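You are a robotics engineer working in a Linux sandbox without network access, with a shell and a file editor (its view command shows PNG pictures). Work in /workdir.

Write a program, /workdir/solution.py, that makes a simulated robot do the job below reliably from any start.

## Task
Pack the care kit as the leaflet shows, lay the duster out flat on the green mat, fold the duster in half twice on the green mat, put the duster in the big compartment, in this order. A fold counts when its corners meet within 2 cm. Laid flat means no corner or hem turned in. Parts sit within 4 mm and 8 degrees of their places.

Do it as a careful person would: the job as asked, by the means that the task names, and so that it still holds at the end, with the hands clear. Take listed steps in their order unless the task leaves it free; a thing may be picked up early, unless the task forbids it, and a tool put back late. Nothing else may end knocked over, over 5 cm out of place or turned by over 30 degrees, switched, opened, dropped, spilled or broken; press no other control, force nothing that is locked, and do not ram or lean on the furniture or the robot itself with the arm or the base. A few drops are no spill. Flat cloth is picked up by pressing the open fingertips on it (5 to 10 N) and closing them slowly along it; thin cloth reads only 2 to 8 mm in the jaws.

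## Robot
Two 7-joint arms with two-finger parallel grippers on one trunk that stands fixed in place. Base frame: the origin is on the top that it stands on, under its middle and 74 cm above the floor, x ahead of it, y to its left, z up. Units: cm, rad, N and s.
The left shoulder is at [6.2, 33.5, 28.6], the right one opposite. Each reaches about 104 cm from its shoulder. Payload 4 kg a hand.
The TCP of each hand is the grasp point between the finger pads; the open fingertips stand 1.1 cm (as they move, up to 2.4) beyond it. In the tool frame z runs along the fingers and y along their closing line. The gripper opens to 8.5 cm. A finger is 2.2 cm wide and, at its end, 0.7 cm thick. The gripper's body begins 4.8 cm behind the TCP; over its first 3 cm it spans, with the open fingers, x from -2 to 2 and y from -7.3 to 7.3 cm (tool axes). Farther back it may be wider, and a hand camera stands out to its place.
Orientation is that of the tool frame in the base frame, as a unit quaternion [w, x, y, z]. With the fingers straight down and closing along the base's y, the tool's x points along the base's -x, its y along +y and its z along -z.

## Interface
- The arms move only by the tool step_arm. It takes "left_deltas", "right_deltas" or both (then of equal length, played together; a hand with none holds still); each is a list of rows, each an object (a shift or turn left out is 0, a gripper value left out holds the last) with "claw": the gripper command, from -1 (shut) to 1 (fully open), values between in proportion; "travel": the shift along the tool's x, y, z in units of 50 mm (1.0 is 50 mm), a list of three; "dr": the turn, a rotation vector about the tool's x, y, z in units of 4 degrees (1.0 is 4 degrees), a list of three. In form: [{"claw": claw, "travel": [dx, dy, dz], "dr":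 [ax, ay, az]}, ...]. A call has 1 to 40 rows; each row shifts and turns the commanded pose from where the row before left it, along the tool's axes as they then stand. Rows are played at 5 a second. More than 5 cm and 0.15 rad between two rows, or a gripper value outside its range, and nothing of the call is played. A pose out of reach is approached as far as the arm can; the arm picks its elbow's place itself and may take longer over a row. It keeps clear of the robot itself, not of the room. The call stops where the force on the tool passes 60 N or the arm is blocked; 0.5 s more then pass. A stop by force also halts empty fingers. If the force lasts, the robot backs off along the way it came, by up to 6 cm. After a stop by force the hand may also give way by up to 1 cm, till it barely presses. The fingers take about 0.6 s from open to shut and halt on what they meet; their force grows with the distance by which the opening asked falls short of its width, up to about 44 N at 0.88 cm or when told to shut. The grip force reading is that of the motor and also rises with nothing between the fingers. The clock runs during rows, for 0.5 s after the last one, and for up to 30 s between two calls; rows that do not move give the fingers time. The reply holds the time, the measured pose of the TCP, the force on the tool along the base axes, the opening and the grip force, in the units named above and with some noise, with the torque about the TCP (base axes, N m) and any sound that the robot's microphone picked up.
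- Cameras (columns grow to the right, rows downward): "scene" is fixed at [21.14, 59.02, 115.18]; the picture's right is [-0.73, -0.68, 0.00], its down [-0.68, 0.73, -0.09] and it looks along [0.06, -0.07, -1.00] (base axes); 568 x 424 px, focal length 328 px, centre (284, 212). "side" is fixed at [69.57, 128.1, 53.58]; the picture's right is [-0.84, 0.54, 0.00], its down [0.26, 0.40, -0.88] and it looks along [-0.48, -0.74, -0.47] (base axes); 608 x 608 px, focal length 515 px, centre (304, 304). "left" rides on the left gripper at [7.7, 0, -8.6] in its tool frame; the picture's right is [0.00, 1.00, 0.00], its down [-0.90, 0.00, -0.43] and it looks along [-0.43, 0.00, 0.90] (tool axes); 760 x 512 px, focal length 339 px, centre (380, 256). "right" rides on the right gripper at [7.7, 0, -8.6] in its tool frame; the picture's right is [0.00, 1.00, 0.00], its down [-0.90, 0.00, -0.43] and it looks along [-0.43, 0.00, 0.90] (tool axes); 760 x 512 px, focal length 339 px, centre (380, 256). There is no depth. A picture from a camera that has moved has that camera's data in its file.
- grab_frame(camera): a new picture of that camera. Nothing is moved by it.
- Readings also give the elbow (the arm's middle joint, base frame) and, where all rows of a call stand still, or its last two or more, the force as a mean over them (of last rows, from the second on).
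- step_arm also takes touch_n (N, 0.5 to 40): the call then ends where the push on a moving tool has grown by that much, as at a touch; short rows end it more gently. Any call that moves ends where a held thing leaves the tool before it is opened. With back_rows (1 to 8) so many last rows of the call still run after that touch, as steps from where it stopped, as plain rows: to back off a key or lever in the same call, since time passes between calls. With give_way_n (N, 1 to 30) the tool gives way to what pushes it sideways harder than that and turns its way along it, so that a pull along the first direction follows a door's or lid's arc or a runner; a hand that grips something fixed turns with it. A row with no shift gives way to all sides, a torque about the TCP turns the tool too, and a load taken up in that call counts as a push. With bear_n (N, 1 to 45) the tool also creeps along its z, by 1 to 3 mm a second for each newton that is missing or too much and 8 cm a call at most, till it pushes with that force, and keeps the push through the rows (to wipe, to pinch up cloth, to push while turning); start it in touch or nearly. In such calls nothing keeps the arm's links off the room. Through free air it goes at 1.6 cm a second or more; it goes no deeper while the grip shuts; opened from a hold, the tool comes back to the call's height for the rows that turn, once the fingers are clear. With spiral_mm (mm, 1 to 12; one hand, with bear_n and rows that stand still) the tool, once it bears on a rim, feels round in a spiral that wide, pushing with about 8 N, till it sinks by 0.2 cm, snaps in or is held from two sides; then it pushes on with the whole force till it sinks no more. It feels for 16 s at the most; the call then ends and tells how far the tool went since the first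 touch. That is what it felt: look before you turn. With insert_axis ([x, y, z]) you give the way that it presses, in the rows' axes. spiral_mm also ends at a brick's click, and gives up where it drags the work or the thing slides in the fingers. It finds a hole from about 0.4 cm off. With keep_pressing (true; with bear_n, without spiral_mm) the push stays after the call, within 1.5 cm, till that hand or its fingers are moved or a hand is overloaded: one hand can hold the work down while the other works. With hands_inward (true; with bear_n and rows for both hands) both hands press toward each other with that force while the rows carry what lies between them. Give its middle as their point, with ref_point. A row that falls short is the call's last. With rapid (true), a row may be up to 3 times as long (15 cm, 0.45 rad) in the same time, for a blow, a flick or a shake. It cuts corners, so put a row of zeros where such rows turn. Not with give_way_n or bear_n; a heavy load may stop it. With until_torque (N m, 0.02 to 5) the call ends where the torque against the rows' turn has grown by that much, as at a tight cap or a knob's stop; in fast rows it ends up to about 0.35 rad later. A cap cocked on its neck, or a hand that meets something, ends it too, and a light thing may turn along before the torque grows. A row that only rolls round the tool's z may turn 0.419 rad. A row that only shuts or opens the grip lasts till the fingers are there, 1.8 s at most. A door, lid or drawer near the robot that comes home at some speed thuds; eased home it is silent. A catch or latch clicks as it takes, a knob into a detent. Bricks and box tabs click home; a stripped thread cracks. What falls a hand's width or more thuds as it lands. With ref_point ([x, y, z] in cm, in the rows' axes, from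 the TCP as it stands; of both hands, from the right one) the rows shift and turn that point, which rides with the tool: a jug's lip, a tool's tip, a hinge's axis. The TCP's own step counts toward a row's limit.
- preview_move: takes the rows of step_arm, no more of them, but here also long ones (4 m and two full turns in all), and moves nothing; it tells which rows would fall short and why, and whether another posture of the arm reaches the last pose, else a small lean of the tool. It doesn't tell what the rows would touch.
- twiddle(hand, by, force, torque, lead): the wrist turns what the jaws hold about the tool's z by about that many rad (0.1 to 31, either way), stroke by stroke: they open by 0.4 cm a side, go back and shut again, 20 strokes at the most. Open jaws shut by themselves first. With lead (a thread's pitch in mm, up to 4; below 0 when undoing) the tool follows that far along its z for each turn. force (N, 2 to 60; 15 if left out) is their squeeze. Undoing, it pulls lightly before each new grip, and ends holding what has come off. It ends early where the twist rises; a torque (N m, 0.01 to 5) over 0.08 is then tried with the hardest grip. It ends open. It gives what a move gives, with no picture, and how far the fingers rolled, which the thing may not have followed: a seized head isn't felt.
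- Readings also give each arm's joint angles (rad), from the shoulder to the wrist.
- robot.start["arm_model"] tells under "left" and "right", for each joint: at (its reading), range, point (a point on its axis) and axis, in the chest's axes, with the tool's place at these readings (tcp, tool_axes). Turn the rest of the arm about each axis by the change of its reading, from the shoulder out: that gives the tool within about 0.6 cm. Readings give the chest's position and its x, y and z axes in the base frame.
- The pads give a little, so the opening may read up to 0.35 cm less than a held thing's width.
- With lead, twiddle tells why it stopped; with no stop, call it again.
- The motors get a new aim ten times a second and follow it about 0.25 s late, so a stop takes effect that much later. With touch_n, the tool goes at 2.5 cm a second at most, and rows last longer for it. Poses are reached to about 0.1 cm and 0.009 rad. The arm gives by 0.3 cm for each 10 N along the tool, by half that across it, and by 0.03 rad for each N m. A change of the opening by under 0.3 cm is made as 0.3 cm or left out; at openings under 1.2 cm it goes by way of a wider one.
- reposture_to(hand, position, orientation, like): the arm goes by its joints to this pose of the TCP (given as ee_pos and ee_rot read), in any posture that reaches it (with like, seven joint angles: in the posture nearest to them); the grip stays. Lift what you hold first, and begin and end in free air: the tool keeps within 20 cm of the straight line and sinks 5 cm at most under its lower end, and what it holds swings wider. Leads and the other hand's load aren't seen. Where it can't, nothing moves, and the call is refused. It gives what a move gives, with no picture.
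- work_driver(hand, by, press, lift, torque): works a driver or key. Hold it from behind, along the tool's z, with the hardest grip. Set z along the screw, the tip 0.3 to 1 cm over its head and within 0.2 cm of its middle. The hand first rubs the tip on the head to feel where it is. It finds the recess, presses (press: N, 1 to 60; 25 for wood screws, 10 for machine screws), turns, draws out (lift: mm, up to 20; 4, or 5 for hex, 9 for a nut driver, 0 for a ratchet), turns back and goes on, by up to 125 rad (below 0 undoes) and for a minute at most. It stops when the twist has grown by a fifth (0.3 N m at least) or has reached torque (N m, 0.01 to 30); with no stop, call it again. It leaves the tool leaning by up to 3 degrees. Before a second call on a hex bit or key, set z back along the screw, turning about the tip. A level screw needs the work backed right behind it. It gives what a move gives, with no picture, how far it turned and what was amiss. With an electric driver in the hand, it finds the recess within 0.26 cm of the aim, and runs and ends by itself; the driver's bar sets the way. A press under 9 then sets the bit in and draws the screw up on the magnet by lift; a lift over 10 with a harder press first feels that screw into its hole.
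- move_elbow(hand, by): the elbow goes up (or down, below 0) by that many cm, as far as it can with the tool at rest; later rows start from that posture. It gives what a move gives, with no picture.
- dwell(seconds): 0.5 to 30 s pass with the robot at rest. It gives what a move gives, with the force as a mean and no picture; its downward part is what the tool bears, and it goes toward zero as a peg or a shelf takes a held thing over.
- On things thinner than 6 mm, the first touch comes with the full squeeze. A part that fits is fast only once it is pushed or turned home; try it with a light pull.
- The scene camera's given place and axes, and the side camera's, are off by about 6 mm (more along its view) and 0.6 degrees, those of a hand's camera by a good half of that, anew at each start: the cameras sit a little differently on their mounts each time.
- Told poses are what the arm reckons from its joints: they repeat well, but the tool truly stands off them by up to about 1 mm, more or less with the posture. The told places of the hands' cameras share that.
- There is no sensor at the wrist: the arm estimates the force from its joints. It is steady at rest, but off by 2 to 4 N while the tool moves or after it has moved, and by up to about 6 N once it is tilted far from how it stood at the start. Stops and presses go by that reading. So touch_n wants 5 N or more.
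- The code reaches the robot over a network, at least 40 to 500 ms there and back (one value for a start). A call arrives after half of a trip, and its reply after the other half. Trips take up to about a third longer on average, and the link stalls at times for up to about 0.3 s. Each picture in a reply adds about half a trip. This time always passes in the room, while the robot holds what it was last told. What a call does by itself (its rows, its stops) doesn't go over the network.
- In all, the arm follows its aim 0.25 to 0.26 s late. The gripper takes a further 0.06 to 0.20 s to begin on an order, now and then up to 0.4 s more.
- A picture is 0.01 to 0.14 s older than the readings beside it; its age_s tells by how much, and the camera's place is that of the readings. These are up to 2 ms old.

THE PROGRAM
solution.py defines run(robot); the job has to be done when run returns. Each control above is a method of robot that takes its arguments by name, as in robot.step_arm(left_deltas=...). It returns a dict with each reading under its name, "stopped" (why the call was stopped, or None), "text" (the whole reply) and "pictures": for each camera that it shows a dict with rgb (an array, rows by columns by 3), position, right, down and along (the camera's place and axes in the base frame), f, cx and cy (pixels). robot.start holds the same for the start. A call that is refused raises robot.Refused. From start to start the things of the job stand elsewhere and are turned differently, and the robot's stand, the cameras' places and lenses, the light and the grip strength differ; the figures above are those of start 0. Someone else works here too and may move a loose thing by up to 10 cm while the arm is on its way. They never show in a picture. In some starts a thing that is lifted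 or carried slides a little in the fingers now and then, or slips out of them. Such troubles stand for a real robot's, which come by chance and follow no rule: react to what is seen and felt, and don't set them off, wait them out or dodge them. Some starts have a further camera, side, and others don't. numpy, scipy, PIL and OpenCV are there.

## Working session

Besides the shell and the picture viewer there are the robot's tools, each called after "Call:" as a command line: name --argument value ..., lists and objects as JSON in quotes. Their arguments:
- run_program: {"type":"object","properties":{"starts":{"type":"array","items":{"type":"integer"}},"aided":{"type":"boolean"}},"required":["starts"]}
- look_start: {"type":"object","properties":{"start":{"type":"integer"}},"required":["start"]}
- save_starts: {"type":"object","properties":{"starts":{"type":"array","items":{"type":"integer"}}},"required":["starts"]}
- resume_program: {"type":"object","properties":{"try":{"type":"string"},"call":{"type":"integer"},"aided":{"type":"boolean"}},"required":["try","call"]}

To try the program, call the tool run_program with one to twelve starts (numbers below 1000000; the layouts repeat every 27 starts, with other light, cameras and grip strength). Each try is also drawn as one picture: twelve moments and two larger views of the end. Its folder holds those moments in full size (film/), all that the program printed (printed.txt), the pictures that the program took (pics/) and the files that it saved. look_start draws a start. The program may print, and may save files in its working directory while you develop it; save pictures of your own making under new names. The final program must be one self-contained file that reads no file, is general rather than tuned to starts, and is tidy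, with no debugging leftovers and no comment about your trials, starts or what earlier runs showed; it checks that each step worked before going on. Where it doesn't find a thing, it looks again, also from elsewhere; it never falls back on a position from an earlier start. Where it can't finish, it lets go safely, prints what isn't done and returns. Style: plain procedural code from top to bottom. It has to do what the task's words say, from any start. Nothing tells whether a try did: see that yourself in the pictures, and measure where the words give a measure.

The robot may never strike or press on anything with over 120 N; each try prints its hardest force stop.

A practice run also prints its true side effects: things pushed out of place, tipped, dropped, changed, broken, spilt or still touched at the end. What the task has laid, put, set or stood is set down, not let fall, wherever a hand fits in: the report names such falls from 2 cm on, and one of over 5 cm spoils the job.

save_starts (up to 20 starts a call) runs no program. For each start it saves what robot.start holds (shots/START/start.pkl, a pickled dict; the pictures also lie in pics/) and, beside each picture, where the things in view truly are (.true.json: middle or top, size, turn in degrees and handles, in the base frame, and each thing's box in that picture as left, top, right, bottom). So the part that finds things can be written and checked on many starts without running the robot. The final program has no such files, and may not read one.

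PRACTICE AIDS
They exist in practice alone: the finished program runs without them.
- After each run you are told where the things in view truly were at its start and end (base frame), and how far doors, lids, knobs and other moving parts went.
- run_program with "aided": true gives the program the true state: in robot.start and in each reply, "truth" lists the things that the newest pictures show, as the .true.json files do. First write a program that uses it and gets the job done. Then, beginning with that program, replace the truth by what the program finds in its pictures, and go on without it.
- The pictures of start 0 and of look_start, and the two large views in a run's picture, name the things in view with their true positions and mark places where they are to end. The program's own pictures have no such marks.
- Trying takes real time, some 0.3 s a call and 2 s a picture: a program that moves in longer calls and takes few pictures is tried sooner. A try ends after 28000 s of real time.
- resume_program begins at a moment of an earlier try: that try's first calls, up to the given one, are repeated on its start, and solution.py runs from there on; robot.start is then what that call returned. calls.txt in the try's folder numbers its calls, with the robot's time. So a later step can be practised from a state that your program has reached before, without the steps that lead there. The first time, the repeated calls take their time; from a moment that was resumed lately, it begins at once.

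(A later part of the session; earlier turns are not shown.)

```bash
cd /workdir; cat src/cloth.py
```

```text
# ---------------------------------------------------------------- seeing the duster
# An outline is a counter-clockwise ring of points, STEP apart. A tip is a convex corner of it.
SIDE, CELL, STEP = 29.8, 0.15, 0.25


def across(v):
    return np.array([-v[1], v[0]])


def park(hand):
    fly(pose((32, -18), 22, -np.pi / 2) if hand == "right" else pose((32, 68), 28, -2.2), hand)


def overview(shift):
    """Two pictures from high over the table in front of the left arm, with the right arm out of the way."""
    park("right")
    views = []
    for spot, yaw in (((26, 18.5), -np.pi / 2), ((30, -20.5), -np.pi)):
        fly(pose(S["shoulder"]["left"][:2] + spot + shift, 35, yaw), gap=8.5)
        raise_elbows()
        views.append(picture())
    return views


def map_of(views, colour, corner, size, z):
    """The cells of the plane at height z that have the colour in every view that shows them."""
    return np.fmin.reduce([from_above(view, mask_of(view, colour), corner, size, z, CELL) for view in views]) > 0.5


def largest_patch(mask):
    rings = cv2.findContours(np.uint8(mask), cv2.RETR_EXTERNAL, cv2.CHAIN_APPROX_NONE)[0]
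    return max(rings, key=cv2.contourArea, default=np.zeros((1, 1, 2), np.int32))[:, 0, ::-1]


def find_mat():
    """Finds the middle of the green mat and the table's front edge."""
    for shift in ((0, 0), (7, 0), (4, 10)):
        views, corner = overview(shift), S["shoulder"]["left"][:2] - (20, 40)
        green, pale = [map_of(views, colour, corner, (90, 90), 0.1) for colour in ("mat", "table")]
        ring = largest_patch(cv2.morphologyEx(np.uint8(green), cv2.MORPH_OPEN, np.ones((9, 9))))
        low, high = ring.min(0), ring.max(0)
        beyond = pale[high[0] + 6:, low[1]:high[1] + 1].mean(1) < 0.5
        if np.all(np.abs((high - low) * CELL - 2 * MAT_HALF) < 2) and beyond.any():
            S["mat"], S["edge"] = corner + CELL * (low + high) / 2, corner[0] + CELL * (high[0] + 6 + beyond.argmax())
            log("MAT", S["mat"], S["edge"], truth("green mat") and truth("green mat")["top"])  # DEV
            return
    raise Unfinished("the green mat was not found")


def outline_in(views, z):
    """The outline of the duster at the height z, on the table or in the big compartment, or None."""
    corner = np.array([0, S["mat"][1] - 56])
    size = (S["edge"] + 5, S["case"][1, 3] + CASE_SIZE[1] / 2 - corner[1])
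    brown, orange = [map_of(views, colour, corner, size, z) for colour in ("brown", "orange")]
    cells = corner + CELL * np.dstack(np.indices(brown.shape))
    x, y = np.moveaxis((cells - S["case"][:2, 3]) @ S["case"][:2, :2], -1, 0)
    on_table = (cells[..., 0] < S["edge"] - 0.4) & (y < -CASE_SIZE[1] / 2 - 0.6)
    mask = np.where(on_table, brown, orange & ((x > DIVIDER_X) | (y < -CASE_SIZE[1] / 2)))
    ring = corner + CELL * largest_patch(cv2.morphologyEx(np.uint8(mask), cv2.MORPH_OPEN, np.ones((3, 3))))
    if abs(area(ring)) < 40:
        return None
    ring = ndimage.gaussian_filter1d(ring[::int(np.sign(area(ring)))], 1.5, axis=0, mode="wrap")
    run = np.r_[0, np.cumsum(np.linalg.norm(np.diff(ring, axis=0), axis=1))]
    return np.column_stack([np.interp(np.arange(0, run[-1], STEP), run, c) for c in ring.T])


def area(ring):
    return cv2.contourArea(ring.astype(np.float32), oriented=True)


def tips_on(ring):
    """The outline's tips, each with its index, point, angle, way into the cloth and the ways of its two sides."""
    def arm(sign, near, far):
        ways = np.roll(ring, -sign * far, 0) - np.roll(ring, -sign * near, 0)
        return np.arctan2(ways[:, 1], ways[:, 0])

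    sharp = (arm(-1, 0, 10) - arm(1, 0, 10)) % (2 * np.pi)
    ahead, behind = arm(1, 3, 18), arm(-1, 3, 18)
    angle = (behind - ahead + 0.5) % (2 * np.pi) - 0.5
    peaks = np.flatnonzero((sharp == ndimage.minimum_filter1d(sharp, 21, mode="wrap")) & (sharp < 2.5))
    return [dict(k=k, at=ring[k], angle=angle[k], way=heading(ahead[k] + angle[k] / 2), ahead=heading(ahead[k]), behind=heading(behind[k]))
            for k in peaks if ring[k, 0] < S["edge"] + 1]


def bow(ring, a, b):
    """How far the outline strays from the straight line on its way from one tip to another."""
    between = np.roll(ring, -a["k"], 0)[:(b["k"] - a["k"]) % len(ring) + 1]
    return np.abs((between - a["at"]) @ across(unit(b["at"] - a["at"]))).max()


def look_at_compartment():
    views = [view_from(compartment() + shift, 24, yaw) for shift, yaw in (((0, 3), -np.pi / 2), ((-2, -6), -np.pi))]
    case_in(views)
    return views


def look_at_duster(z, in_case):
    """The duster's outline at the height z. Looks from elsewhere while it is not seen."""
    for attempt, shift in enumerate(((0, 0), (7, 0), (4, 10), (4, -8))):
        views = (look_at_compartment() if in_case or attempt else []) + overview(shift)
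        S["last views"] = views[-2:]  # DEV
        ring = outline_in(views, z)
        if ring is not None:
            return ring
    raise Unfinished("the duster was not found")


def box_of(ring):
    """The corners of the four-sided figure that fits the outline's sides, counter-clockwise from the near right one."""
    corners = cv2.boxPoints(cv2.minAreaRect(ring.astype(np.float32))).astype(float)
    corners = corners[np.argsort(bearing((corners - corners.mean(0)).T))]
    for _ in range(2):
        lines = []
        for a, b in zip(corners, np.roll(corners, -1, 0)):
            along, off = (ring - a) @ (b - a) / np.sum((b - a) ** 2), (ring - a) @ across(unit(b - a))
            side = ring[(np.abs(along - 0.5) < 0.4) & (np.abs(off) < 4)]
            line = cv2.fitLine(np.float32(side if len(side) > 9 else [a, b]), cv2.DIST_HUBER, 0.2, 0.01, 0.01).ravel()
            lines.append(np.r_[across(line[:2]), across(line[:2]) @ line[2:]])
        corners = np.array([np.linalg.lstsq(np.array([p, q])[:, :2], [p[2], q[2]], rcond=None)[0] for p, q in zip(np.roll(lines, 1, 0), lines)])
    return corners


def has_shape(ring, size, short, over, blunt):
    """Whether the outline is a rectangle of this size along x and y, with its sides short or over and its corners blunt by no more."""
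    corners = box_of(ring)
    off = np.linalg.norm(np.roll(corners, -1, 0) - corners, axis=1) - np.tile(size, 2)
    log("shape?", size, area(ring) / np.prod(size), area(ring) / area(corners), off, distance.cdist(corners, ring).min(1))  # DEV
    return -short < off.min() and off.max() < over and distance.cdist(corners, ring).min(1).max() < blunt and area(ring) > 0.96 * area(corners)


def compartment():
    return carried(S["case"], np.r_[COMPARTMENT, 0])[:2]


def put_in(ring):
    return np.abs((ring - compartment()) @ S["case"][:2, :2]).max() < 9.4


# ---------------------------------------------------------------- handling the duster

def surface(point):
    return MAT_Z if np.all(np.abs(point - S["mat"]) < MAT_HALF) else ground_at(np.r_[point, 0])


def upright_at(point, z, yaw):
    return pose(point, z + TIP, yaw)


def low_pose(hand, point, z, yaw, beside, slack):
    """The easiest pose with both shut fingertips at the point and the height z, within about the slack of the yaw; its cost first."""
    swing, lean = [a.ravel() for a in np.meshgrid(np.linspace(-1.2, 1.2, 17), np.linspace(-0.75, 0.75, 21))]
    way = heading(yaw + swing).T
    back = TIP * np.sin(lean) - np.clip(lean * 2, -0.5, 0.5)
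    poses = np.column_stack([point - way * back[:, None], z + TIP * np.cos(lean) + 1.1 * np.abs(np.sin(lean)), yaw + swing, way * lean[:, None]])
    cost = 3 * strain(hand, poses, beside) + 3 * np.abs(lean) + 0.5 * np.abs(swing) + 4 * np.maximum(0, np.abs(swing) - slack)
    return cost.min(), poses[cost.argmin()]


def plan_pinch(hand, tip, depth, end, turn, beside):
    """The cost and the pose of a pinch so deep in from the tip, if the hand is to turn so far on its way to the end."""
    point, plans = tip["at"] + depth * tip["way"], []
    for yaw in wrap(bearing(tip["way"]) - np.pi / 2, np.pi) + np.arange(-2, 2) * np.pi:
        cost, p = low_pose(hand, point, surface(point), yaw, beside, 0.15)
        plans.append((cost + 0.7 * low_pose(hand, end, 1, yaw + turn, S["aim"][other(hand)] + [0, 0, 99, 0, 0, 0], 0.4)[0], p))
    return min(plans, key=lambda plan: plan[0])


def held():
    return [hand for hand in HANDS if 0.09 < opening(hand) < 2]


def pinch(poses, gap, ways=None):
    """Presses the open fingertips on the cloth, shuts them at the poses and lifts a little. Returns the hands that hold cloth.

    With a way into the cloth, the inner fingertip stays put while the outer one comes from beyond the edge.
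    """
    starts = dict(poses)
    for hand in ways or ():
        closing = heading(poses[hand][3] + np.pi / 2)
        starts[hand] = shifted(poses[hand], -closing * np.sign(closing @ ways[hand]) * gap / 2)
    for hand in sorted(poses):
        fly(raised(starts[hand], 10), hand, gap=gap)
    raise_elbows()
    move({h: [raised(p, 3), raised(p, 1.5), raised(p, 0.6), raised(p, 0)] for h, p in starts.items()})
    log("set", {h: force(h) for h in poses})  # DEV
    shares = np.r_[0, np.linspace(0, 1, 7), 1, 1]
    move({h: starts[h] + shares[:, None] * (p - starts[h]) for h, p in poses.items()}, gap=gap * (1 - shares), bear_n=7)
    log("pinched", {h: (opening(h), force(h)[2], measured(h)[2] - poses[h][2]) for h in poses})  # DEV
    move({h: [raised(p, 2.5)] for h, p in poses.items()}, step=1)
    S["aim"].update({h: measured(h) for h in poses})
    rel("lifted")  # DEV
    return held()


def stroke(point, shift, gap):
    """Presses the left fingertips lightly on the cloth at the point and draws it along by the shift."""
    tight = min((point, point + shift), key=lambda spot: np.linalg.norm(spot - S["shoulder"]["left"][:2]))
    plans = [low_pose("left", tight, surface(point), yaw, S["aim"]["right"], 0.3) for yaw in wrap(bearing(shift), np.pi) + np.arange(-2, 1) * np.pi]
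    p = shifted(min(plans, key=lambda plan: plan[0])[1], point - tight)
    p[:3] += (TIP - fingertips(gap)) * axes(p)[:, 2]
    fly(raised(p, 8), gap=gap)
    move({"left": [raised(p, 2), raised(p, 1), raised(p, 0.4)]})
    move({"left": [raised(p, 0.4)] * 2 + [shifted(raised(p, 0.4), shift)]}, step=0.5, bear_n=4)
    log("stroked", point, shift, force("left"))  # DEV
    glide({"left": [raised(S["aim"]["left"], 9)]}, step=3)


def let_go(hands, gap=3.0, sweeps=None):
    """Opens the fingers, sweeps the loose flap outward with them and lifts the hands."""
    grip(hands, gap)
    if sweeps:
        move({h: [shifted(S["aim"][h], sweeps[h])] for h in hands}, step=1)
    glide({h: [raised(S["aim"][h], 9)] for h in hands}, step=3)


def set_down(hands):
    """Lowers what the hands still hold, over the table, and lets go."""
    if held():
        spots = {h: np.minimum(tips_of(S["aim"][h])[:2], (S["edge"] - 8, 999)) for h in held()}
        glide({h: [upright_at(spots[h], z, S["aim"][h][3]) for z in (tips_of(S["aim"][h])[2], surface(spots[h]) + 1.2)] for h in spots}, step=3)
    let_go(hands)


def trail_ends():
    lane, y = S["edge"] - 16, S["mat"][1]
    return np.array([(lane, y - 33), (lane, y + 2)])


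def trail(hand):
    """Lets the duster hang from one hand and draws it down along the table, so that it lies stretched out."""
    let_go([other(hand)])
    park(other(hand))
    start, end = trail_ends()
    now, way = S["aim"][hand], unit(end - start)
    yaw = np.clip(now[3], -4.2, -0.6)
    glide({hand: [upright_at(now[:2], max(now[2], 24), now[3]), upright_at(start, 40, yaw)]})
    glide({hand: [upright_at(start + 3 * way, 32, yaw), upright_at(start + 14 * way, 17, yaw), upright_at(end - 5 * way, 2.5, yaw),
                  upright_at(end, 1.2, yaw)]}, step=3)
    dus("trailed")  # DEV
    S["creased"] = [end]
    let_go([hand])


def lay_ends(span, final):
    """Where the hands end when they have drawn the duster onto the table."""
    inset = (SIDE - span) / 2
    right = np.array([11.6 + inset, min(S["mat"][1] - 17, 26) + inset] if final else [16.0, min(S["mat"][1] + 5 - span, 22)])
    return {"right": right, "left": right + (0, span)}


def span_now():
    return tips_of(S["aim"]["left"])[:2] - tips_of(S["aim"]["right"])[:2]


def spread(turns, final):
    """Lets the duster hang taut between the hands and draws it over the table's front edge toward the robot. Tells whether both held on."""
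    line, middle = span_now(), np.mean([tips_of(S["aim"][h])[:2] for h in HANDS], axis=0)
    span, turn, yaws = np.linalg.norm(line), wrap(np.pi / 2 - bearing(line)), {h: S["aim"][h][3] for h in HANDS}
    hang, sign = np.array([S["edge"] - 9, S["mat"][1] - 13]), {"left": 1, "right": -1}
    ends = lay_ends(span, final)
    turns = {h: low_pose(h, ends[h], 1, yaws[h] + turns[h], raised(S["aim"][other(h)], 99), 0.4)[1][3] - yaws[h] for h in HANDS}
    if not glide({h: [upright_at(middle + t * (hang - middle) + sign[h] * span / 2 * heading(bearing(line) + t * turn), z, yaws[h] + t * turns[h])
                      for t, z in ((0, 12), (0.25, 22), (0.5, 29), (0.75, 33), (1, 34))] for h in HANDS}):
        return False
    before = span  # DEV
    move({h: [shifted(S["aim"][h], (0, sign[h] * (42 - span) / 2))] for h in HANDS}, step=0.5, touch_n=6)
    log("stretched", before, span_now(), {h: (force(h), opening(h)) for h in HANDS}, S["reply"]["stopped"])  # DEV
    dus("hanging")  # DEV
    if len(held()) < 2:
        return False
    span = np.linalg.norm(span_now()) - S["v"]["slack"]
    final = final and 23 < span < 30
    ends, yaws, edge = lay_ends(span, final), {h: S["aim"][h][3] for h in HANDS}, S["edge"]
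    way = (edge - 9, 34), (edge + 2, 34), (edge + 1, 22), (edge - 9, 10), (22, 3)
    last = {h: low_pose(h, ends[h], 0.42 if final else 1.5, yaws[h], raised(S["aim"][other(h)], 99), 0.4)[1] for h in HANDS}
    if not glide({h: [upright_at((x, ends[h][1]), z, yaws[h]) for x, z in way] + [last[h]] for h in HANDS}, step=3) or len(held()) < 2:
        return False
    dus("laid")  # DEV
    S["creased"] = list(ends.values())
    let_go(HANDS, *((1.6, {"right": (-3.2, -3.8), "left": (-3.5, 3.5)}) if final else ()))
    return True


def promise(ring, a, b):
    """How likely it is that the duster opens out between these tips, and whether they look like the ends of a hem."""
    length, way = np.linalg.norm(b["at"] - a["at"]), unit(b["at"] - a["at"])
    pointed = sum(np.interp(tip["angle"], [0.3, 1.0, 1.7, 2.2], [0.5, 1, 1, 0]) for tip in (a, b))
    sides = max(min(a["ahead"] @ way, -b["behind"] @ way), min(a["behind"] @ way, -b["ahead"] @ way))
    straight = min(bow(ring, a, b), bow(ring, b, a)) < 1.8
    fits = np.interp(length, [18, 24, 28, 31, 33, 42], [-1, 0, 1.5, 1.5, 0.3, 0.3])
    creased = sum(any(np.linalg.norm(tip["at"] - spot) < 6 for spot in S["creased"]) for tip in (a, b))
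    hem = 27.5 < length < 31.5 and (straight or sides > 0.95) and pointed > 1.7
    return pointed + fits + hem * (1 + 0.5 * straight) - 0.4 * creased ** 2, hem


def choose_pair(ring, tips):
    """The best plan for two hands: their poses, the ways into the cloth, and whether the duster is to end on the mat; or None."""
    pairs = [(promise(ring, a, b), a, b) for a, b in itertools.combinations(tips, 2) if np.linalg.norm(a["at"] - b["at"]) > 22]
    best = (-9, None)
    for (mark, hem), *pair in sorted(pairs, key=lambda pair: -pair[0][0])[:4]:
        for ends in (dict(zip(HANDS, pair)), dict(zip(HANDS, pair[::-1]))):
            line = ends["left"]["at"] - ends["right"]["at"]
            turn, goals = wrap(np.pi / 2 - bearing(line)), lay_ends(np.linalg.norm(line) - 3.5, hem)
            if abs(turn) < 2:
                poses, cost = {"left": eased("left", upright_at(ends["left"]["at"], 0, -np.pi / 2), S["aim"]["right"])}, 0
                flips = across(line) @ (ends["left"]["way"] + ends["right"]["way"]) > 0
                turns = {"left": turn - flips * hem * np.pi / 2, "right": turn + flips * hem * np.pi / 2}
                for hand in ("right", "left"):
                    more, poses[hand] = plan_pinch(hand, ends[hand], 3.4 if hem else 3.8, goals[hand], turns[hand], poses[other(hand)])
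                    cost += more
                log("pair", [t["at"] for t in pair], mark, hem, cost)  # DEV
                if mark - 0.15 * cost > best[0] and cost < 14:
                    best = mark - 0.15 * cost, (poses, {hand: ends[hand]["way"] for hand in HANDS}, turns, hem)
                    S["flips"] = flips  # DEV
                    S["chosen"] = ends  # DEV
    return best[1]


def choose_one(ring, tips):
    plans = [(plan_pinch(hand, tip, 4.5, trail_ends()[1], 0, S["aim"][other(hand)] + [0, 0, 99, 0, 0, 0]), hand, tip) for hand in HANDS for tip in tips]
    (_, p), hand, tip = min(plans, key=lambda plan: 0.3 * plan[0][0] + plan[2]["angle"] + (plan[1] == "right") + 0.5 * np.random.rand())
    S["chosen"] = {hand: tip}  # DEV
    return {hand: p}, {hand: tip["way"]}


def open_out(ring):
    """One step toward a flat duster: both hands spread it by two tips or, failing that, one hand trails it out."""
    tips = tips_on(ring)
    plan = choose_pair(ring, tips)
    poses, ways = plan[:2] if plan else choose_one(ring, tips)
    show(("hem" if plan[3] else "pair") + " flip" * int(S["flips"]) if plan else "one", ring, tips, S["chosen"])  # DEV
    if "left" not in poses:
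        park("left")
    if len(pinch(poses, 6.0 if not plan else 4.8 if plan[3] else 5.2, ways)) < len(poses):
        set_down(list(poses))
    elif not (plan and spread(*plan[2:])):
        trail(held()[0]) if held() else let_go(HANDS)


def off_mat(corners):
    """The shift that brings the flat duster onto the mat, as far as the left arm's column allows."""
    low, high = corners.min(0), corners.max(0)
    least = np.maximum(S["mat"] - MAT_HALF, (S["shoulder"]["left"][0] + 5.3, 0))
    return np.maximum(least - low, np.minimum(0, S["mat"] + MAT_HALF - high))


def slide(corners):
    """Draws the flat duster onto the mat by its leading side."""
    shift = off_mat(corners)
    stroke(corners.mean(0) + shift / np.abs(shift).max() * (SIDE / 2 - 4), shift + (0, 0.8 * unit(shift)[1]), 8.0)


# ---------------------------------------------------------------- folding

def side_tip(corners, k):
    """The middle of the side that follows the corner k, and the way into the cloth from there."""
    a, b = corners[k], corners[(k + 1) % 4]
    return (a + b) / 2, across(unit(b - a))


def first_fold(corners):
    """Both hands lift the duster by the ends of its middle line and lay the two hanging halves down together."""
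    right, left = [far + unit(near - far) * (SIDE + np.linalg.norm(near - far)) / 4 for near, far in (corners[:2], corners[:1:-1])]
    way, half, drop = unit(left - right), np.linalg.norm(left - right) / 2 - 1.4, SIDE / 2 - 2.5
    poses = {"left": low_pose("left", left - 1.4 * way, MAT_Z, bearing(-way), S["aim"]["right"], 0)[1]}
    poses["right"] = low_pose("right", right + 1.4 * way, MAT_Z, bearing(-way), poses["left"], 0)[1]
    path = (-3, drop + 2.5), (-1, drop - 1), (0.45 * drop, 0.62 * drop), (0.8 * drop, 0.25 * drop + 0.5), (drop, 1.3)
    paths = {h: [raised(poses[h], drop + 2.5)] + [upright_at(S["mat"] + (2.3 + x, side * half - 1), z, -np.pi / 2) for x, z in path]
             for h, side in (("left", 1), ("right", -1))}
    if len(pinch(poses, 5)) == 2 and glide(paths, step=2):
        dus("laid")  # DEV
        let_go(HANDS, 2.5, {h: (3.5, 0) for h in HANDS})
    else:
        set_down(HANDS)


def arch(start, end, height):
    """Poses that carry the fingertips over in an arch, from one pose to another."""
    path = []
    for angle in np.linspace(0, np.pi, 9)[1:]:
        share = (1 - np.cos(angle)) / 2
        p = start + share * (end - start)
        p[:3] += tips_of(start) + share * (tips_of(end) - tips_of(start)) - tips_of(p) + [0, 0, height * np.sin(angle)]
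        path.append(p)
    return path


def second_fold(corners):
    """The left hand takes the left end over onto the right one."""
    (start, way), (goal, _), depth = side_tip(corners, 2), side_tip(corners, 0), S["v"]["d2"]
    p = low_pose("left", start + depth * way, MAT_Z, bearing(way) - np.pi / 2, S["aim"]["right"], 0)[1]
    end = pose((0, 0), 0, bearing(way) - np.pi / 2, -0.7 * way)
    end[:3] = np.r_[goal - depth * way, 1.9] - tips_of(end)
    if pinch({"left": p}, depth + 1.5, {"left": way}) and glide({"left": arch(S["aim"]["left"], end, 10)}, step=2):
        dus("held")  # DEV
        let_go(["left"], 2.2, {"left": 5 * way})
    else:
        set_down(["left"])


def put_away(corners):
    """The left hand draws the folded duster by its closed left side over the wall into the big compartment."""
    start, way = side_tip(corners, 2)
    point, middle = start + 2.9 * way, compartment()
    p = low_pose("left", point, surface(point), bearing(way) - np.pi / 2, S["aim"]["right"], 0)[1]
    tips = tips_of(p)
    p[4:] += 0.5 * way
    p[:3] += tips - tips_of(p)
    way_over = [upright_at(point + (0, 5), 4.2, p[3])] + [upright_at(middle + (0, y), z, -np.pi) for y, z in ((-16, 7), (-6, 7), (2, 4.5))]
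    path = [q for q in way_over if q[1] > point[1] + 2 and q[1] < middle[1] + 3] + [upright_at(middle + (0, 6.5), 2.3, -np.pi)]
    if pinch({"left": p}, 5.2, {"left": way}) and glide({"left": path}, step=1.8):
        dus("put")  # DEV
        let_go(["left"])
        dus("released")  # DEV
        stroke(middle - (3, 0), np.array([0, -S["v"]["back"]]), 0)
    else:
        set_down(["left"])


def duster_job():
    """Takes the next step that the duster's look calls for, until it lies folded twice in the big compartment."""
    S["creased"], folds, taken = [], 0, False
    for _ in range(40):
        ring = look_at_duster(0.4 + 0.4 * folds, taken)
        corners = box_of(ring)
        seen(ring, folds, taken)  # DEV
        if folds == 2 and has_shape(ring, (SIDE / 2, SIDE / 2), 2, 2.2 if taken else 1.6, 2.2):
            if put_in(ring):
                return
            show("put", ring)  # DEV
            look_at_compartment()
            put_away(corners)
            taken = True
        elif folds and has_shape(ring, (SIDE / 2, SIDE), 2, 1.2, 2):
            show("fold2", ring)  # DEV
            second_fold(corners)
            folds = 2
        elif not has_shape(ring, (SIDE, SIDE), 1.5, 1.2, 1.1):
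            open_out(ring)
            folds, taken = 0, False
        elif np.abs(off_mat(corners)).max() > 1.5:
            show("slide", ring)  # DEV
            slide(corners)
        else:
            show("fold1", ring)  # DEV
            first_fold(corners)
            folds = 1
    raise Unfinished("the duster is not folded twice and in the big compartment")
```

```bash
cd /workdir; cat src/see.py src/kit.py
```

```text
# ---------------------------------------------------------------- pictures
# A colour is a range of hue in degrees, one of saturation and one of brightness, with the bare table as white.
COLOURS = {"blue": (200, 245, 0.38, 1, 0.08, 9), "purple": (252, 310, 0.28, 1, 0.1, 9), "red": (-20, 12, 0.5, 1, 0.15, 9),
           "green": (98, 130, 0.33, 1, 0.2, 9), "lemon": (41, 98, 0.4, 1, 0.1, 9), "black": (170, 460, 0, 0.45, 0, 0.33),
           "bore": (0, 360, 0, 0.4, 0, 0.6), "steel": (170, 460, 0, 0.33, 0, 0.72), "mat": (115, 170, 0.25, 1, 0.08, 0.75),
           "table": (0, 360, 0, 0.25, 0.45, 9), "brown": (12, 52, 0.33, 1, 0.12, 9), "orange": (18, 48, 0.65, 1, 0.3, 9)}


def picture(hand="left"):
    shot = S["robot"].grab_frame(camera=hand)["pictures"][hand]
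    keep(shot, hand)  # DEV
    S["last view"] = prepared(shot, hand, tool_place(measured(hand)), opening(hand))  # DEV
    return prepared(shot, hand, tool_place(measured(hand)), opening(hand))


def prepared(shot, camera, tool, gap):
    """A view: the picture with the bare table as white and the fingers blanked out, and its camera's place and axes."""
    rgb = shot["rgb"].astype(np.float32)
    if camera not in S["white"]:
        px = rgb[::4, ::4].reshape(-1, 3) + 1
        pale = px[(px[:, 2] > 0.6 * px[:, 0]) & (px[:, 1] < 1.1 * px[:, 0]) & (px[:, 2] < 1.05 * px[:, 0])]
        S["white"][camera] = np.median(pale[pale.sum(1) > 0.7 * np.percentile(pale.sum(1), 95)], axis=0)
    img = rgb / S["white"][camera]
    told = np.array(shot["position"], float), np.column_stack([shot["right"], shot["down"], shot["along"]])
    view = dict(img=img, hsv=cv2.cvtColor(cv2.GaussianBlur(img, (0, 0), 0.7), cv2.COLOR_RGB2HSV), masks={}, told=told,
                f=shot["f"], centre=np.array([shot["cx"], shot["cy"]]) - 0.5)
    view = mounted(view, S["mount"].get(camera, np.zeros(6)))
    half, tip = gap / 2, fingertips(gap)
    finger = [(1.2, half, tip - 0.1), (1.2, half + 0.9, tip - 0.1), (1.2, half + 1.9, tip - 1.6), (1.2, half + 1.9, tip - 4), (1.2, half, tip - 4.3)]
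    knuckle = [(1.5, half + 0.2, tip - 4.1), (1.5, half + 3.3, tip - 4.7), (1.5, half / 2 + 5.5, -5.6), (1.5, half / 2 + 0.3, -6)]
    for spots, side in itertools.product((finger, knuckle), (-1, 1)):
        uv = project(view, carried(tool, [(x * face, y * side, z) for x, y, z in spots for face in (-1, 1)]))
        cv2.fillConvexPoly(img, cv2.convexHull(np.int32(uv)), (np.nan,) * 3)
    return view


def mounted(view, error):
    """The view with its camera shifted and turned on its mount by the six numbers of error."""
    at, R = view["told"]
    return dict(view, at=at + R @ error[:3], R=R @ rot(error[3:]))


def mask_of(view, colour):
    if colour not in view["masks"]:
        low, high, pale, rich, dark, bright = COLOURS[colour]
        hue, saturation, value = np.moveaxis(view["hsv"], -1, 0)
        inside = ((hue - low) % 360 <= high - low) & (saturation >= pale) & (saturation <= rich) & (value >= dark) & (value < bright)
        view["masks"][colour] = inside + 0 * view["img"][..., 0]
    return view["masks"][colour]


def project(view, points):
    d = (np.asarray(points, float) - view["at"]) @ view["R"]
    return view["centre"] + view["f"] * d[..., :2] / np.maximum(d[..., 2:], 1e-3)


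def on_plane(view, uv, z):
    d = (np.asarray(uv, float) - view["centre"]) / view["f"]
    ray = np.concatenate([d, np.ones_like(d[..., :1])], -1) @ view["R"].T
    return view["at"] + ray * ((z - view["at"][2]) / ray[..., 2:])


def sample(img, uv):
    """Bilinear values at the pixel places; nan outside of the picture."""
    uv = np.asarray(uv, np.float32)
    flat = uv.reshape(-1, uv.shape[-2], 2)
    out = cv2.remap(img, flat[..., 0], flat[..., 1], cv2.INTER_LINEAR, borderValue=(np.nan,) * 3)
    return out.reshape(uv.shape[:-1] + img.shape[2:])


def from_above(view, img, corner, size, z, cell):
    """An image of the view as a map of the plane at height z: rows run along x, columns along y."""
    x, y = np.meshgrid(*[corner[k] + cell * np.arange(int(size[k] / cell)) for k in (0, 1)], indexing="ij")
    return sample(img, project(view, np.dstack([x, y, np.full_like(x, z)])))


def edges_near(view, uv, normal, reach, colour=None):
    """The best edge within reach along each outward normal: where the colour ends or, with none, where a pocket's rim is."""
    steps = np.arange(-reach - 2, reach + 2.1, 0.5)
    line = uv[:, None] + steps[:, None] * normal[:, None]
    img = sample(view["img"], line)
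    rise = img[:, 6:-2] - img[:, 2:-6]
    if colour is None:
        strength = rise[..., 0] - 2 * np.maximum(0, img[:, 8:, 2] - 0.75 * img[:, 8:, 0])
    elif colour == "bore":
        strength = rise[..., 2] * (img[:, :-8, 2] < 0.6)
    else:
        mask = sample(mask_of(view, colour), line)
        strength = np.linalg.norm(rise, axis=2) * mask[:, :-8] * (1 - mask[:, 8:])
    strength = np.nan_to_num(strength)
    k = 1 + np.argmax(strength[:, 1:-1], axis=1)
    before, peak, after = [strength[np.arange(len(uv)), k + d] for d in (-1, 0, 1)]
    shift = steps[k + 4] + 0.25 * np.clip((after - before) / np.maximum(2 * peak - before - after, 1e-6), -1, 1)
    return uv + shift[:, None] * normal, peak > 0.08


def edge_fit(outlines, pixels, start, spread, reaches):
    """Varies the numbers, about as far as their spread allows, until a model's outlines lie on the pictures' edges.

    outlines(numbers) lists (view, model points, their outward normals in the picture, colour), and
    pixels(numbers, view, points) projects such points. Returns the numbers and the share of the outlines that was matched.
    """
    numbers = start = np.array(start, float)
    for reach in reaches:
        found, total = [], 0
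        for view, points, normal, colour in outlines(numbers):
            uv = pixels(numbers, view, points)
            edge, good = edges_near(view, uv, normal, reach, colour)
            found.append((view, points[good], normal[good], edge[good]))
            total += np.sum(np.isfinite(sample(view["img"], uv)[:, 0]))

        def misfit(scaled):
            return np.concatenate([np.sum((pixels(start + scaled * spread, v, p) - e) * n, axis=1) for v, p, n, e in found] + [scaled])

        fit = optimize.least_squares(misfit, (numbers - start) / spread, loss="soft_l1", f_scale=0.5, max_nfev=8)
        numbers = start + fit.x * spread
    return numbers, np.sum(np.abs(fit.fun[:-len(start)]) < 1.2) / max(total, 20)


# ---------------------------------------------------------------- the case and the parts
# A place is a 4 x 4 matrix. The case's x runs from the tray to the big compartment; a part's origin is the middle of its foot.
# A size is (length, width) for a rectangle and (diameter,) for a circle. A solid is (colour, middle, size, foot z, top z).
# A hold is the point between the fingertips, the hand's yaw on the part, the part's width there and the least height of the tips
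# in the case. A part fits its pocket in so many ways, with this turn; a round one has none. Its rests are how it can lie.
CASE_SIZE, RIM_Z, TRAY_Z, FLOOR_Z, DIVIDER_X = np.array([33.0, 20.0]), 2.6, 1.8, 0.6, -3.25
COMPARTMENT = np.array([6.5, 0.0])
RESTS = {"upright": (0, 0, 0), "toppled": (0, np.pi / 2, 0), "on its side": (np.pi / 2, 0, 0), "flipped": (np.pi, 0, 0)}
ROUND = dict(turn=0, ways=0, rests=("upright", "toppled"))
PARTS = {
    "fret eraser": dict(pocket=(-6.95, -2.05), hole=(4.55, 2.55), height=2.8, turn=0, ways=2, rests=("upright", "toppled", "on its side"),
                        holds=[((0, 0, 1.4), 0, 2.4, 2.0), ((0, 0, 1.65), np.pi / 2, 4.4, 2.7)],
                        solids=[("green", (0, 0), (4.32, 2.32), 0.06, 2.74)]),
    "string winder": dict(pocket=(-6.55, 5.35), hole=(4.95, 6.95), height=2.2, turn=-np.pi / 2, ways=1, patch=(1.3, -0.85),
                          rests=("upright", "on its side", "flipped"),
                          holds=[((1.89, -1.4, 1.0), 0, 1.9, 2.0), ((1.57, -1.4, 1.0), np.pi / 2, 3.6, 2.0)],
                          entry=[(0.3, 1.7, -0.12), (0.3, 0.75, -0.12), (-0.1, 0.72, -0.12), (-0.05, 0.3, -0.06)],
                          solids=[("blue", (1.89, -1.4), (2.86, 1.79), 0.18, 2.1), ("blue", (0.17, 0.03), (0.72, 4.24), 0.27, 2.1),
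                                  ("black", (-1.79, 1.53), (2.89, 1.44), 0.31, 1.99)]),
    "steel slide": dict(ROUND, pocket=(-6.95, -7.05), hole=(2.55,), height=5.5, holds=[((0, 0, 3.0), 0, 2.4, 2.7)],
                        solids=[("bore", (0, 0), (1.88,), 5.5, 5.5), (None, (0, 0), (2.4,), 0, 5.5)], lying=[("steel", (0, 0), (2.0,), 0, 5.5)]),
    "pick tin": dict(ROUND, pocket=(-12.95, 6.45), hole=(4.75,), height=3.0, holds=[((0, 0, 1.7), 0, 4.65, 2.7)],
                     rests=("upright", "toppled", "flipped"), solids=[("red", (0, 0), (4.6,), 2.15, 2.97), (None, (0, 0), (4.5,), 0, 2.15)]),
    "cleaner bottle": dict(ROUND, pocket=(-12.95, -7.15), hole=(3.35,), height=8.5, holds=[((0, 0, 3.7), 0, 3.2, 2.7)],
                           solids=[("blue", (0, 0), (1.86,), 7.05, 8.45), ("blue", (0, 0), (3.2,), 1.6, 5.4),
                                   (None, (0, 0), (3.1,), 5.6, 6.2), (None, (0, 0), (3.1,), 0, 1.6)]),
    "lemon oil bottle": dict(ROUND, pocket=(-12.95, -2.75), hole=(2.75,), height=7.5, holds=[((0, 0, 2.9), 0, 2.6, 2.7)],
                             solids=[("lemon", (0, 0), (2.56,), 0.08, 5.2), (None, (0, 0), (2.1,), 5.3, 5.9), ("black", (0, 0), (1.8,), 6.0, 7.45)]),
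    "string wax stick": dict(ROUND, pocket=(-12.95, 1.35), hole=(2.15,), height=6.4, holds=[((0, 0, 3.5), 0, 2.0, 2.7)],
                             solids=[("purple", (0, 0), (1.93,), 0.08, 6.34)]),
}


def border(middle, size, z, count=24):
    """Points around a circle or a rectangle at the height z, counter-clockwise."""
    around = heading(np.pi / 4 + np.arange(count) * 2 * np.pi / count).T
    if len(size) == 2:
        around /= np.abs(around).max(1, keepdims=True)
    return np.c_[middle + around * size / 2, np.full(count, z)]


def corners_of(solid, sunk=0):
    _, middle, size, foot, top = solid
    return np.vstack([border(middle, size, z, 24 if len(size) == 1 else 4) for z in (max(foot, sunk), top)])


def outward(along):
    """Normals of an outline that runs clockwise on the screen."""
    return along[:, ::-1] * [1, -1] / (np.linalg.norm(along, axis=1, keepdims=True) + 1e-9)


def fit_case(views, case, calibrate=False):
    """Fits the pockets' rims: the case's place, the left camera's error and the share that was matched."""
    rims = [border(part["pocket"], part["hole"], TRAY_Z, 32) for part in PARTS.values()]
    points = np.vstack([(r + np.roll(r, 1, 0)) / 2 for r in rims])
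    along = np.vstack([np.roll(r, 1, 0) - r for r in rims])

    def pixels(numbers, view, points):
        return project(mounted(view, numbers[3:]) if calibrate else view, carried(flat_place(numbers, 0, numbers[2]), points))

    def outlines(numbers):
        return [(v, points, outward(pixels(numbers, v, points + along / 10) - pixels(numbers, v, points)), None) for v in views]

    start = np.r_[case[:2, 3], bearing(case[:, 0]), [0] * 6 * calibrate]
    spread = np.r_[1, 1, 0.02, [0.4, 0.4, 0.4, 0.007, 0.007, 0.007] * calibrate]
    numbers, share = edge_fit(outlines, pixels, start, spread, (14, 7, 4, 2) if calibrate else (8, 3, 2))
    return flat_place(numbers, 0, numbers[2]), numbers[3:], share


def search_case(view):
    """The rough place of the case, from the pattern of the tray's pockets, or None."""
    cell, corner = 0.3, view["at"][:2] - 45
    cork = np.nan_to_num(from_above(view, view["img"][..., 0] - view["img"][..., 2], corner, (90, 90), TRAY_Z, cell))
    middle = np.mean([p["pocket"] for p in PARTS.values()], axis=0)
    best = (0.45, None)
    for yaw in np.radians(np.arange(0, 360, 4)):
        pattern, used = np.ones((81, 81), np.float32), np.zeros((81, 81), np.float32)
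        shapes = [(used, 1, (-9.6, 0), (12.4, 18.6))] + [(pattern, 0, p["pocket"], p["hole"]) for p in PARTS.values()]
        for canvas, value, at, size in shapes:
            ring = carried(flat_place((0, 0), 0, yaw), border(at - middle, size, 0))
            cv2.fillPoly(canvas, [np.int32(ring[:, 1::-1] / cell + 40.5)], value)
        pattern = (pattern - pattern[used > 0].mean()) * used
        match = cv2.matchTemplate(cork, pattern / np.sum(pattern ** 2), cv2.TM_CCORR) / 0.2
        if match.max() > best[0]:
            spot = corner + cell * (np.array(np.unravel_index(match.argmax(), match.shape)) + 40)
            best = match.max(), flat_place(spot, 0, yaw) @ flat_place(-middle, 0, 0)
    S["match"] = best[0]  # DEV
    return best[1]


def pocket_place(name):
    return S["case"] @ flat_place(PARTS[name]["pocket"], FLOOR_Z, PARTS[name]["turn"])


def upright(place):
    return place[2, 2] > 0.85


def solids_of(name, standing):
    """The part's solids; the slide, a mirror, looks different when it lies."""
    return PARTS[name]["solids"] if standing else PARTS[name].get("lying", PARTS[name]["solids"])


def lowest(name, place):
    return min(carried(place, corners_of(solid))[:, 2].min() for solid in PARTS[name]["solids"])


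def silhouettes(name, place, views):
    """For each view and coloured solid of the part: points of its free outline, their normals in the picture and its colour."""
    solids, out = solids_of(name, upright(place)), []
    sunk = TRAY_Z - place[2, 3] if "case" in S and np.linalg.norm((place - pocket_place(name))[:3, 3]) < 0.8 else 0
    corners = [corners_of(solid, sunk) for solid in solids]
    for view in views:
        flat = [project(view, carried(place, c)).astype(np.float32) for c in corners]
        hulls = [cv2.convexHull(uv, returnPoints=False).ravel() for uv in flat]
        for i, (colour, _, _, _, top) in enumerate(solids):
            if colour is None:
                continue
            hull = np.r_[hulls[i], hulls[i][0]]
            sides = np.diff(flat[i][hull], axis=0)
            run = np.r_[0, np.cumsum(np.linalg.norm(sides, axis=1) + 1e-6)]
            at = (np.arange(32) + 0.5) * run[-1] / 32
            points = np.column_stack([np.interp(at, run, c) for c in corners[i][hull].T])
            normal = outward(sides[np.searchsorted(run, at) - 1])
            outside = project(view, carried(place, points)) + 1.5 * normal
            free = np.ones(32, bool)
            for k, solid in enumerate(solids):
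                if k != i and (solid[4] > top or solid[0] == colour and solid[4] == top or not upright(place)):
                    ring = flat[k][hulls[k]]
                    free &= np.any(np.sum((outside[:, None] - ring) * outward(np.roll(ring, -1, 0) - ring), axis=2) > 0, axis=1)
            if free.any():
                out.append((view, points[free], normal[free], colour))
    return out


def fit_part(name, place, views, spread, reach=10):
    """Fits the part's outline, shifting and turning it along the base's axes by about the spread: its place and the matched share."""
    def moved(numbers):
        change = place_of(numbers)
        change[:3, 3] += place[:3, 3] - change[:3, :3] @ place[:3, 3]
        return change @ place

    numbers, share = edge_fit(lambda n: silhouettes(name, moved(n), views), lambda n, view, points: project(view, carried(moved(n), points)),
                              np.zeros(6), np.maximum(spread, 1e-4), (reach, 4, 2))
    return moved(numbers), share


def likeness(name, place, views, slack=0.2):
    """How well the part's colours fill its outlines at this place and stop there, from -1 to 1."""
    marks = [[]]
    for view, points, normal, colour in silhouettes(name, place, views):
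        uv = project(view, carried(place, points))
        margin = max(3.2, slack * view["f"] / np.linalg.norm(place[:3, 3] - view["at"]))
        if colour == "bore":
            inner, ring, outer = [sample(view["img"], uv + k * margin * normal)[:, 2] for k in (-1, 0.5, 1.5)]
            marks.append(np.clip(3 - 4 * inner / (np.fmax(ring, outer) + 1e-3), 0, 1) * np.clip(ring * 5, 0, 1))
        else:
            marks.append(sample(mask_of(view, colour), uv - margin * normal) - sample(mask_of(view, colour), uv + margin * normal))
    marks = np.concatenate(marks)
    return np.nansum(marks) / (np.isfinite(marks).sum() + 8)


def patches_of(solid, view):
    """The middles of the patches in the view that have the solid's colour and about its size."""
    colour, _, size, foot, top = solid
    _, _, boxes, centres = cv2.connectedComponentsWithStats(np.uint8(mask_of(view, colour) > 0))
    spots = on_plane(view, centres[1:], (foot + top) / 2) - view["at"]
    seen = boxes[1:, 4] * (spots @ view["R"][:, 2] / view["f"]) ** 2 / (size[0] * size[-1])
    return centres[1:][(seen > 0.3) & (seen < 8) & (np.linalg.norm(spots, axis=1) < 70)]


def crossings(patches):
    """The points over the table at which the lines of sight to patches in different views meet."""
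    heights, points = np.arange(0.5, 9.5, 0.25)[:, None], []
    for (one, uv), (another, other_uv) in itertools.combinations(patches, 2):
        if one is not another:
            rays = on_plane(one, uv, heights), on_plane(another, other_uv, heights)
            gaps = np.linalg.norm(rays[0] - rays[1], axis=1)
            point = np.mean(rays, axis=0)[gaps.argmin()]
            if gaps.min() < 1.2 and all(np.linalg.norm(point - known) > 0.6 for known in points):
                points.append(point)
    return points


def middle_of(name, place):
    return carried(place, (0, 0, PARTS[name]["height"] / 2))


def search_part(name, views, fallen):
    """The part's place, or None. It is taken to stand on the table unless it may have fallen."""
    part, best = PARTS[name], (0.4, None)
    taken = [middle_of(n, place) for n, place in S["parts"].items() if n != name]
    for rest in (None,) + (part["rests"] if fallen else ()):
        solid = solids_of(name, rest in (None, "upright"))[0]
        level = (solid[3] + solid[4]) / 2
        patches = [(view, uv) for view in views for uv in patches_of(solid, view)]
        points = crossings(patches) if rest else [on_plane(view, uv, level) for view, uv in patches]
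        yaws = np.arange(0, 2 * np.pi, np.pi / 12) if part["ways"] or rest == "toppled" else [0]
        lie = place_of([0, 0, 0, *RESTS[rest or "upright"]]) @ flat_place(np.negative(part.get("patch", (0, 0))), -level, 0)
        seeds = [flat_place(point, point[2], yaw) @ lie for point in points for yaw in yaws]
        seeds = [s for s in seeds if lowest(name, s) < 4 and all(np.linalg.norm(middle_of(name, s) - spot) > 1.7 for spot in taken)]
        spread = [1, 1, 1, 0.2, 0.2, 0.3] if rest else [1, 1, 0, 0, 0, 0.3 * bool(part["ways"])]
        for seed in sorted(seeds, key=lambda seed: -likeness(name, seed, views, 0.4))[:5]:
            place = fit_part(name, seed, views, spread, 14)[0]
            mark = likeness(name, place, views) - {None: 0, "upright": 0.05}.get(rest, 0.08)
            log("cand", name, rest, mark, off_truth(name, place)) if fallen else None  # DEV
            if mark > best[0] and -0.8 < lowest(name, place) < 4:
                best = mark, place
    S["share"] = best[0]  # DEV
    return best[1]
```

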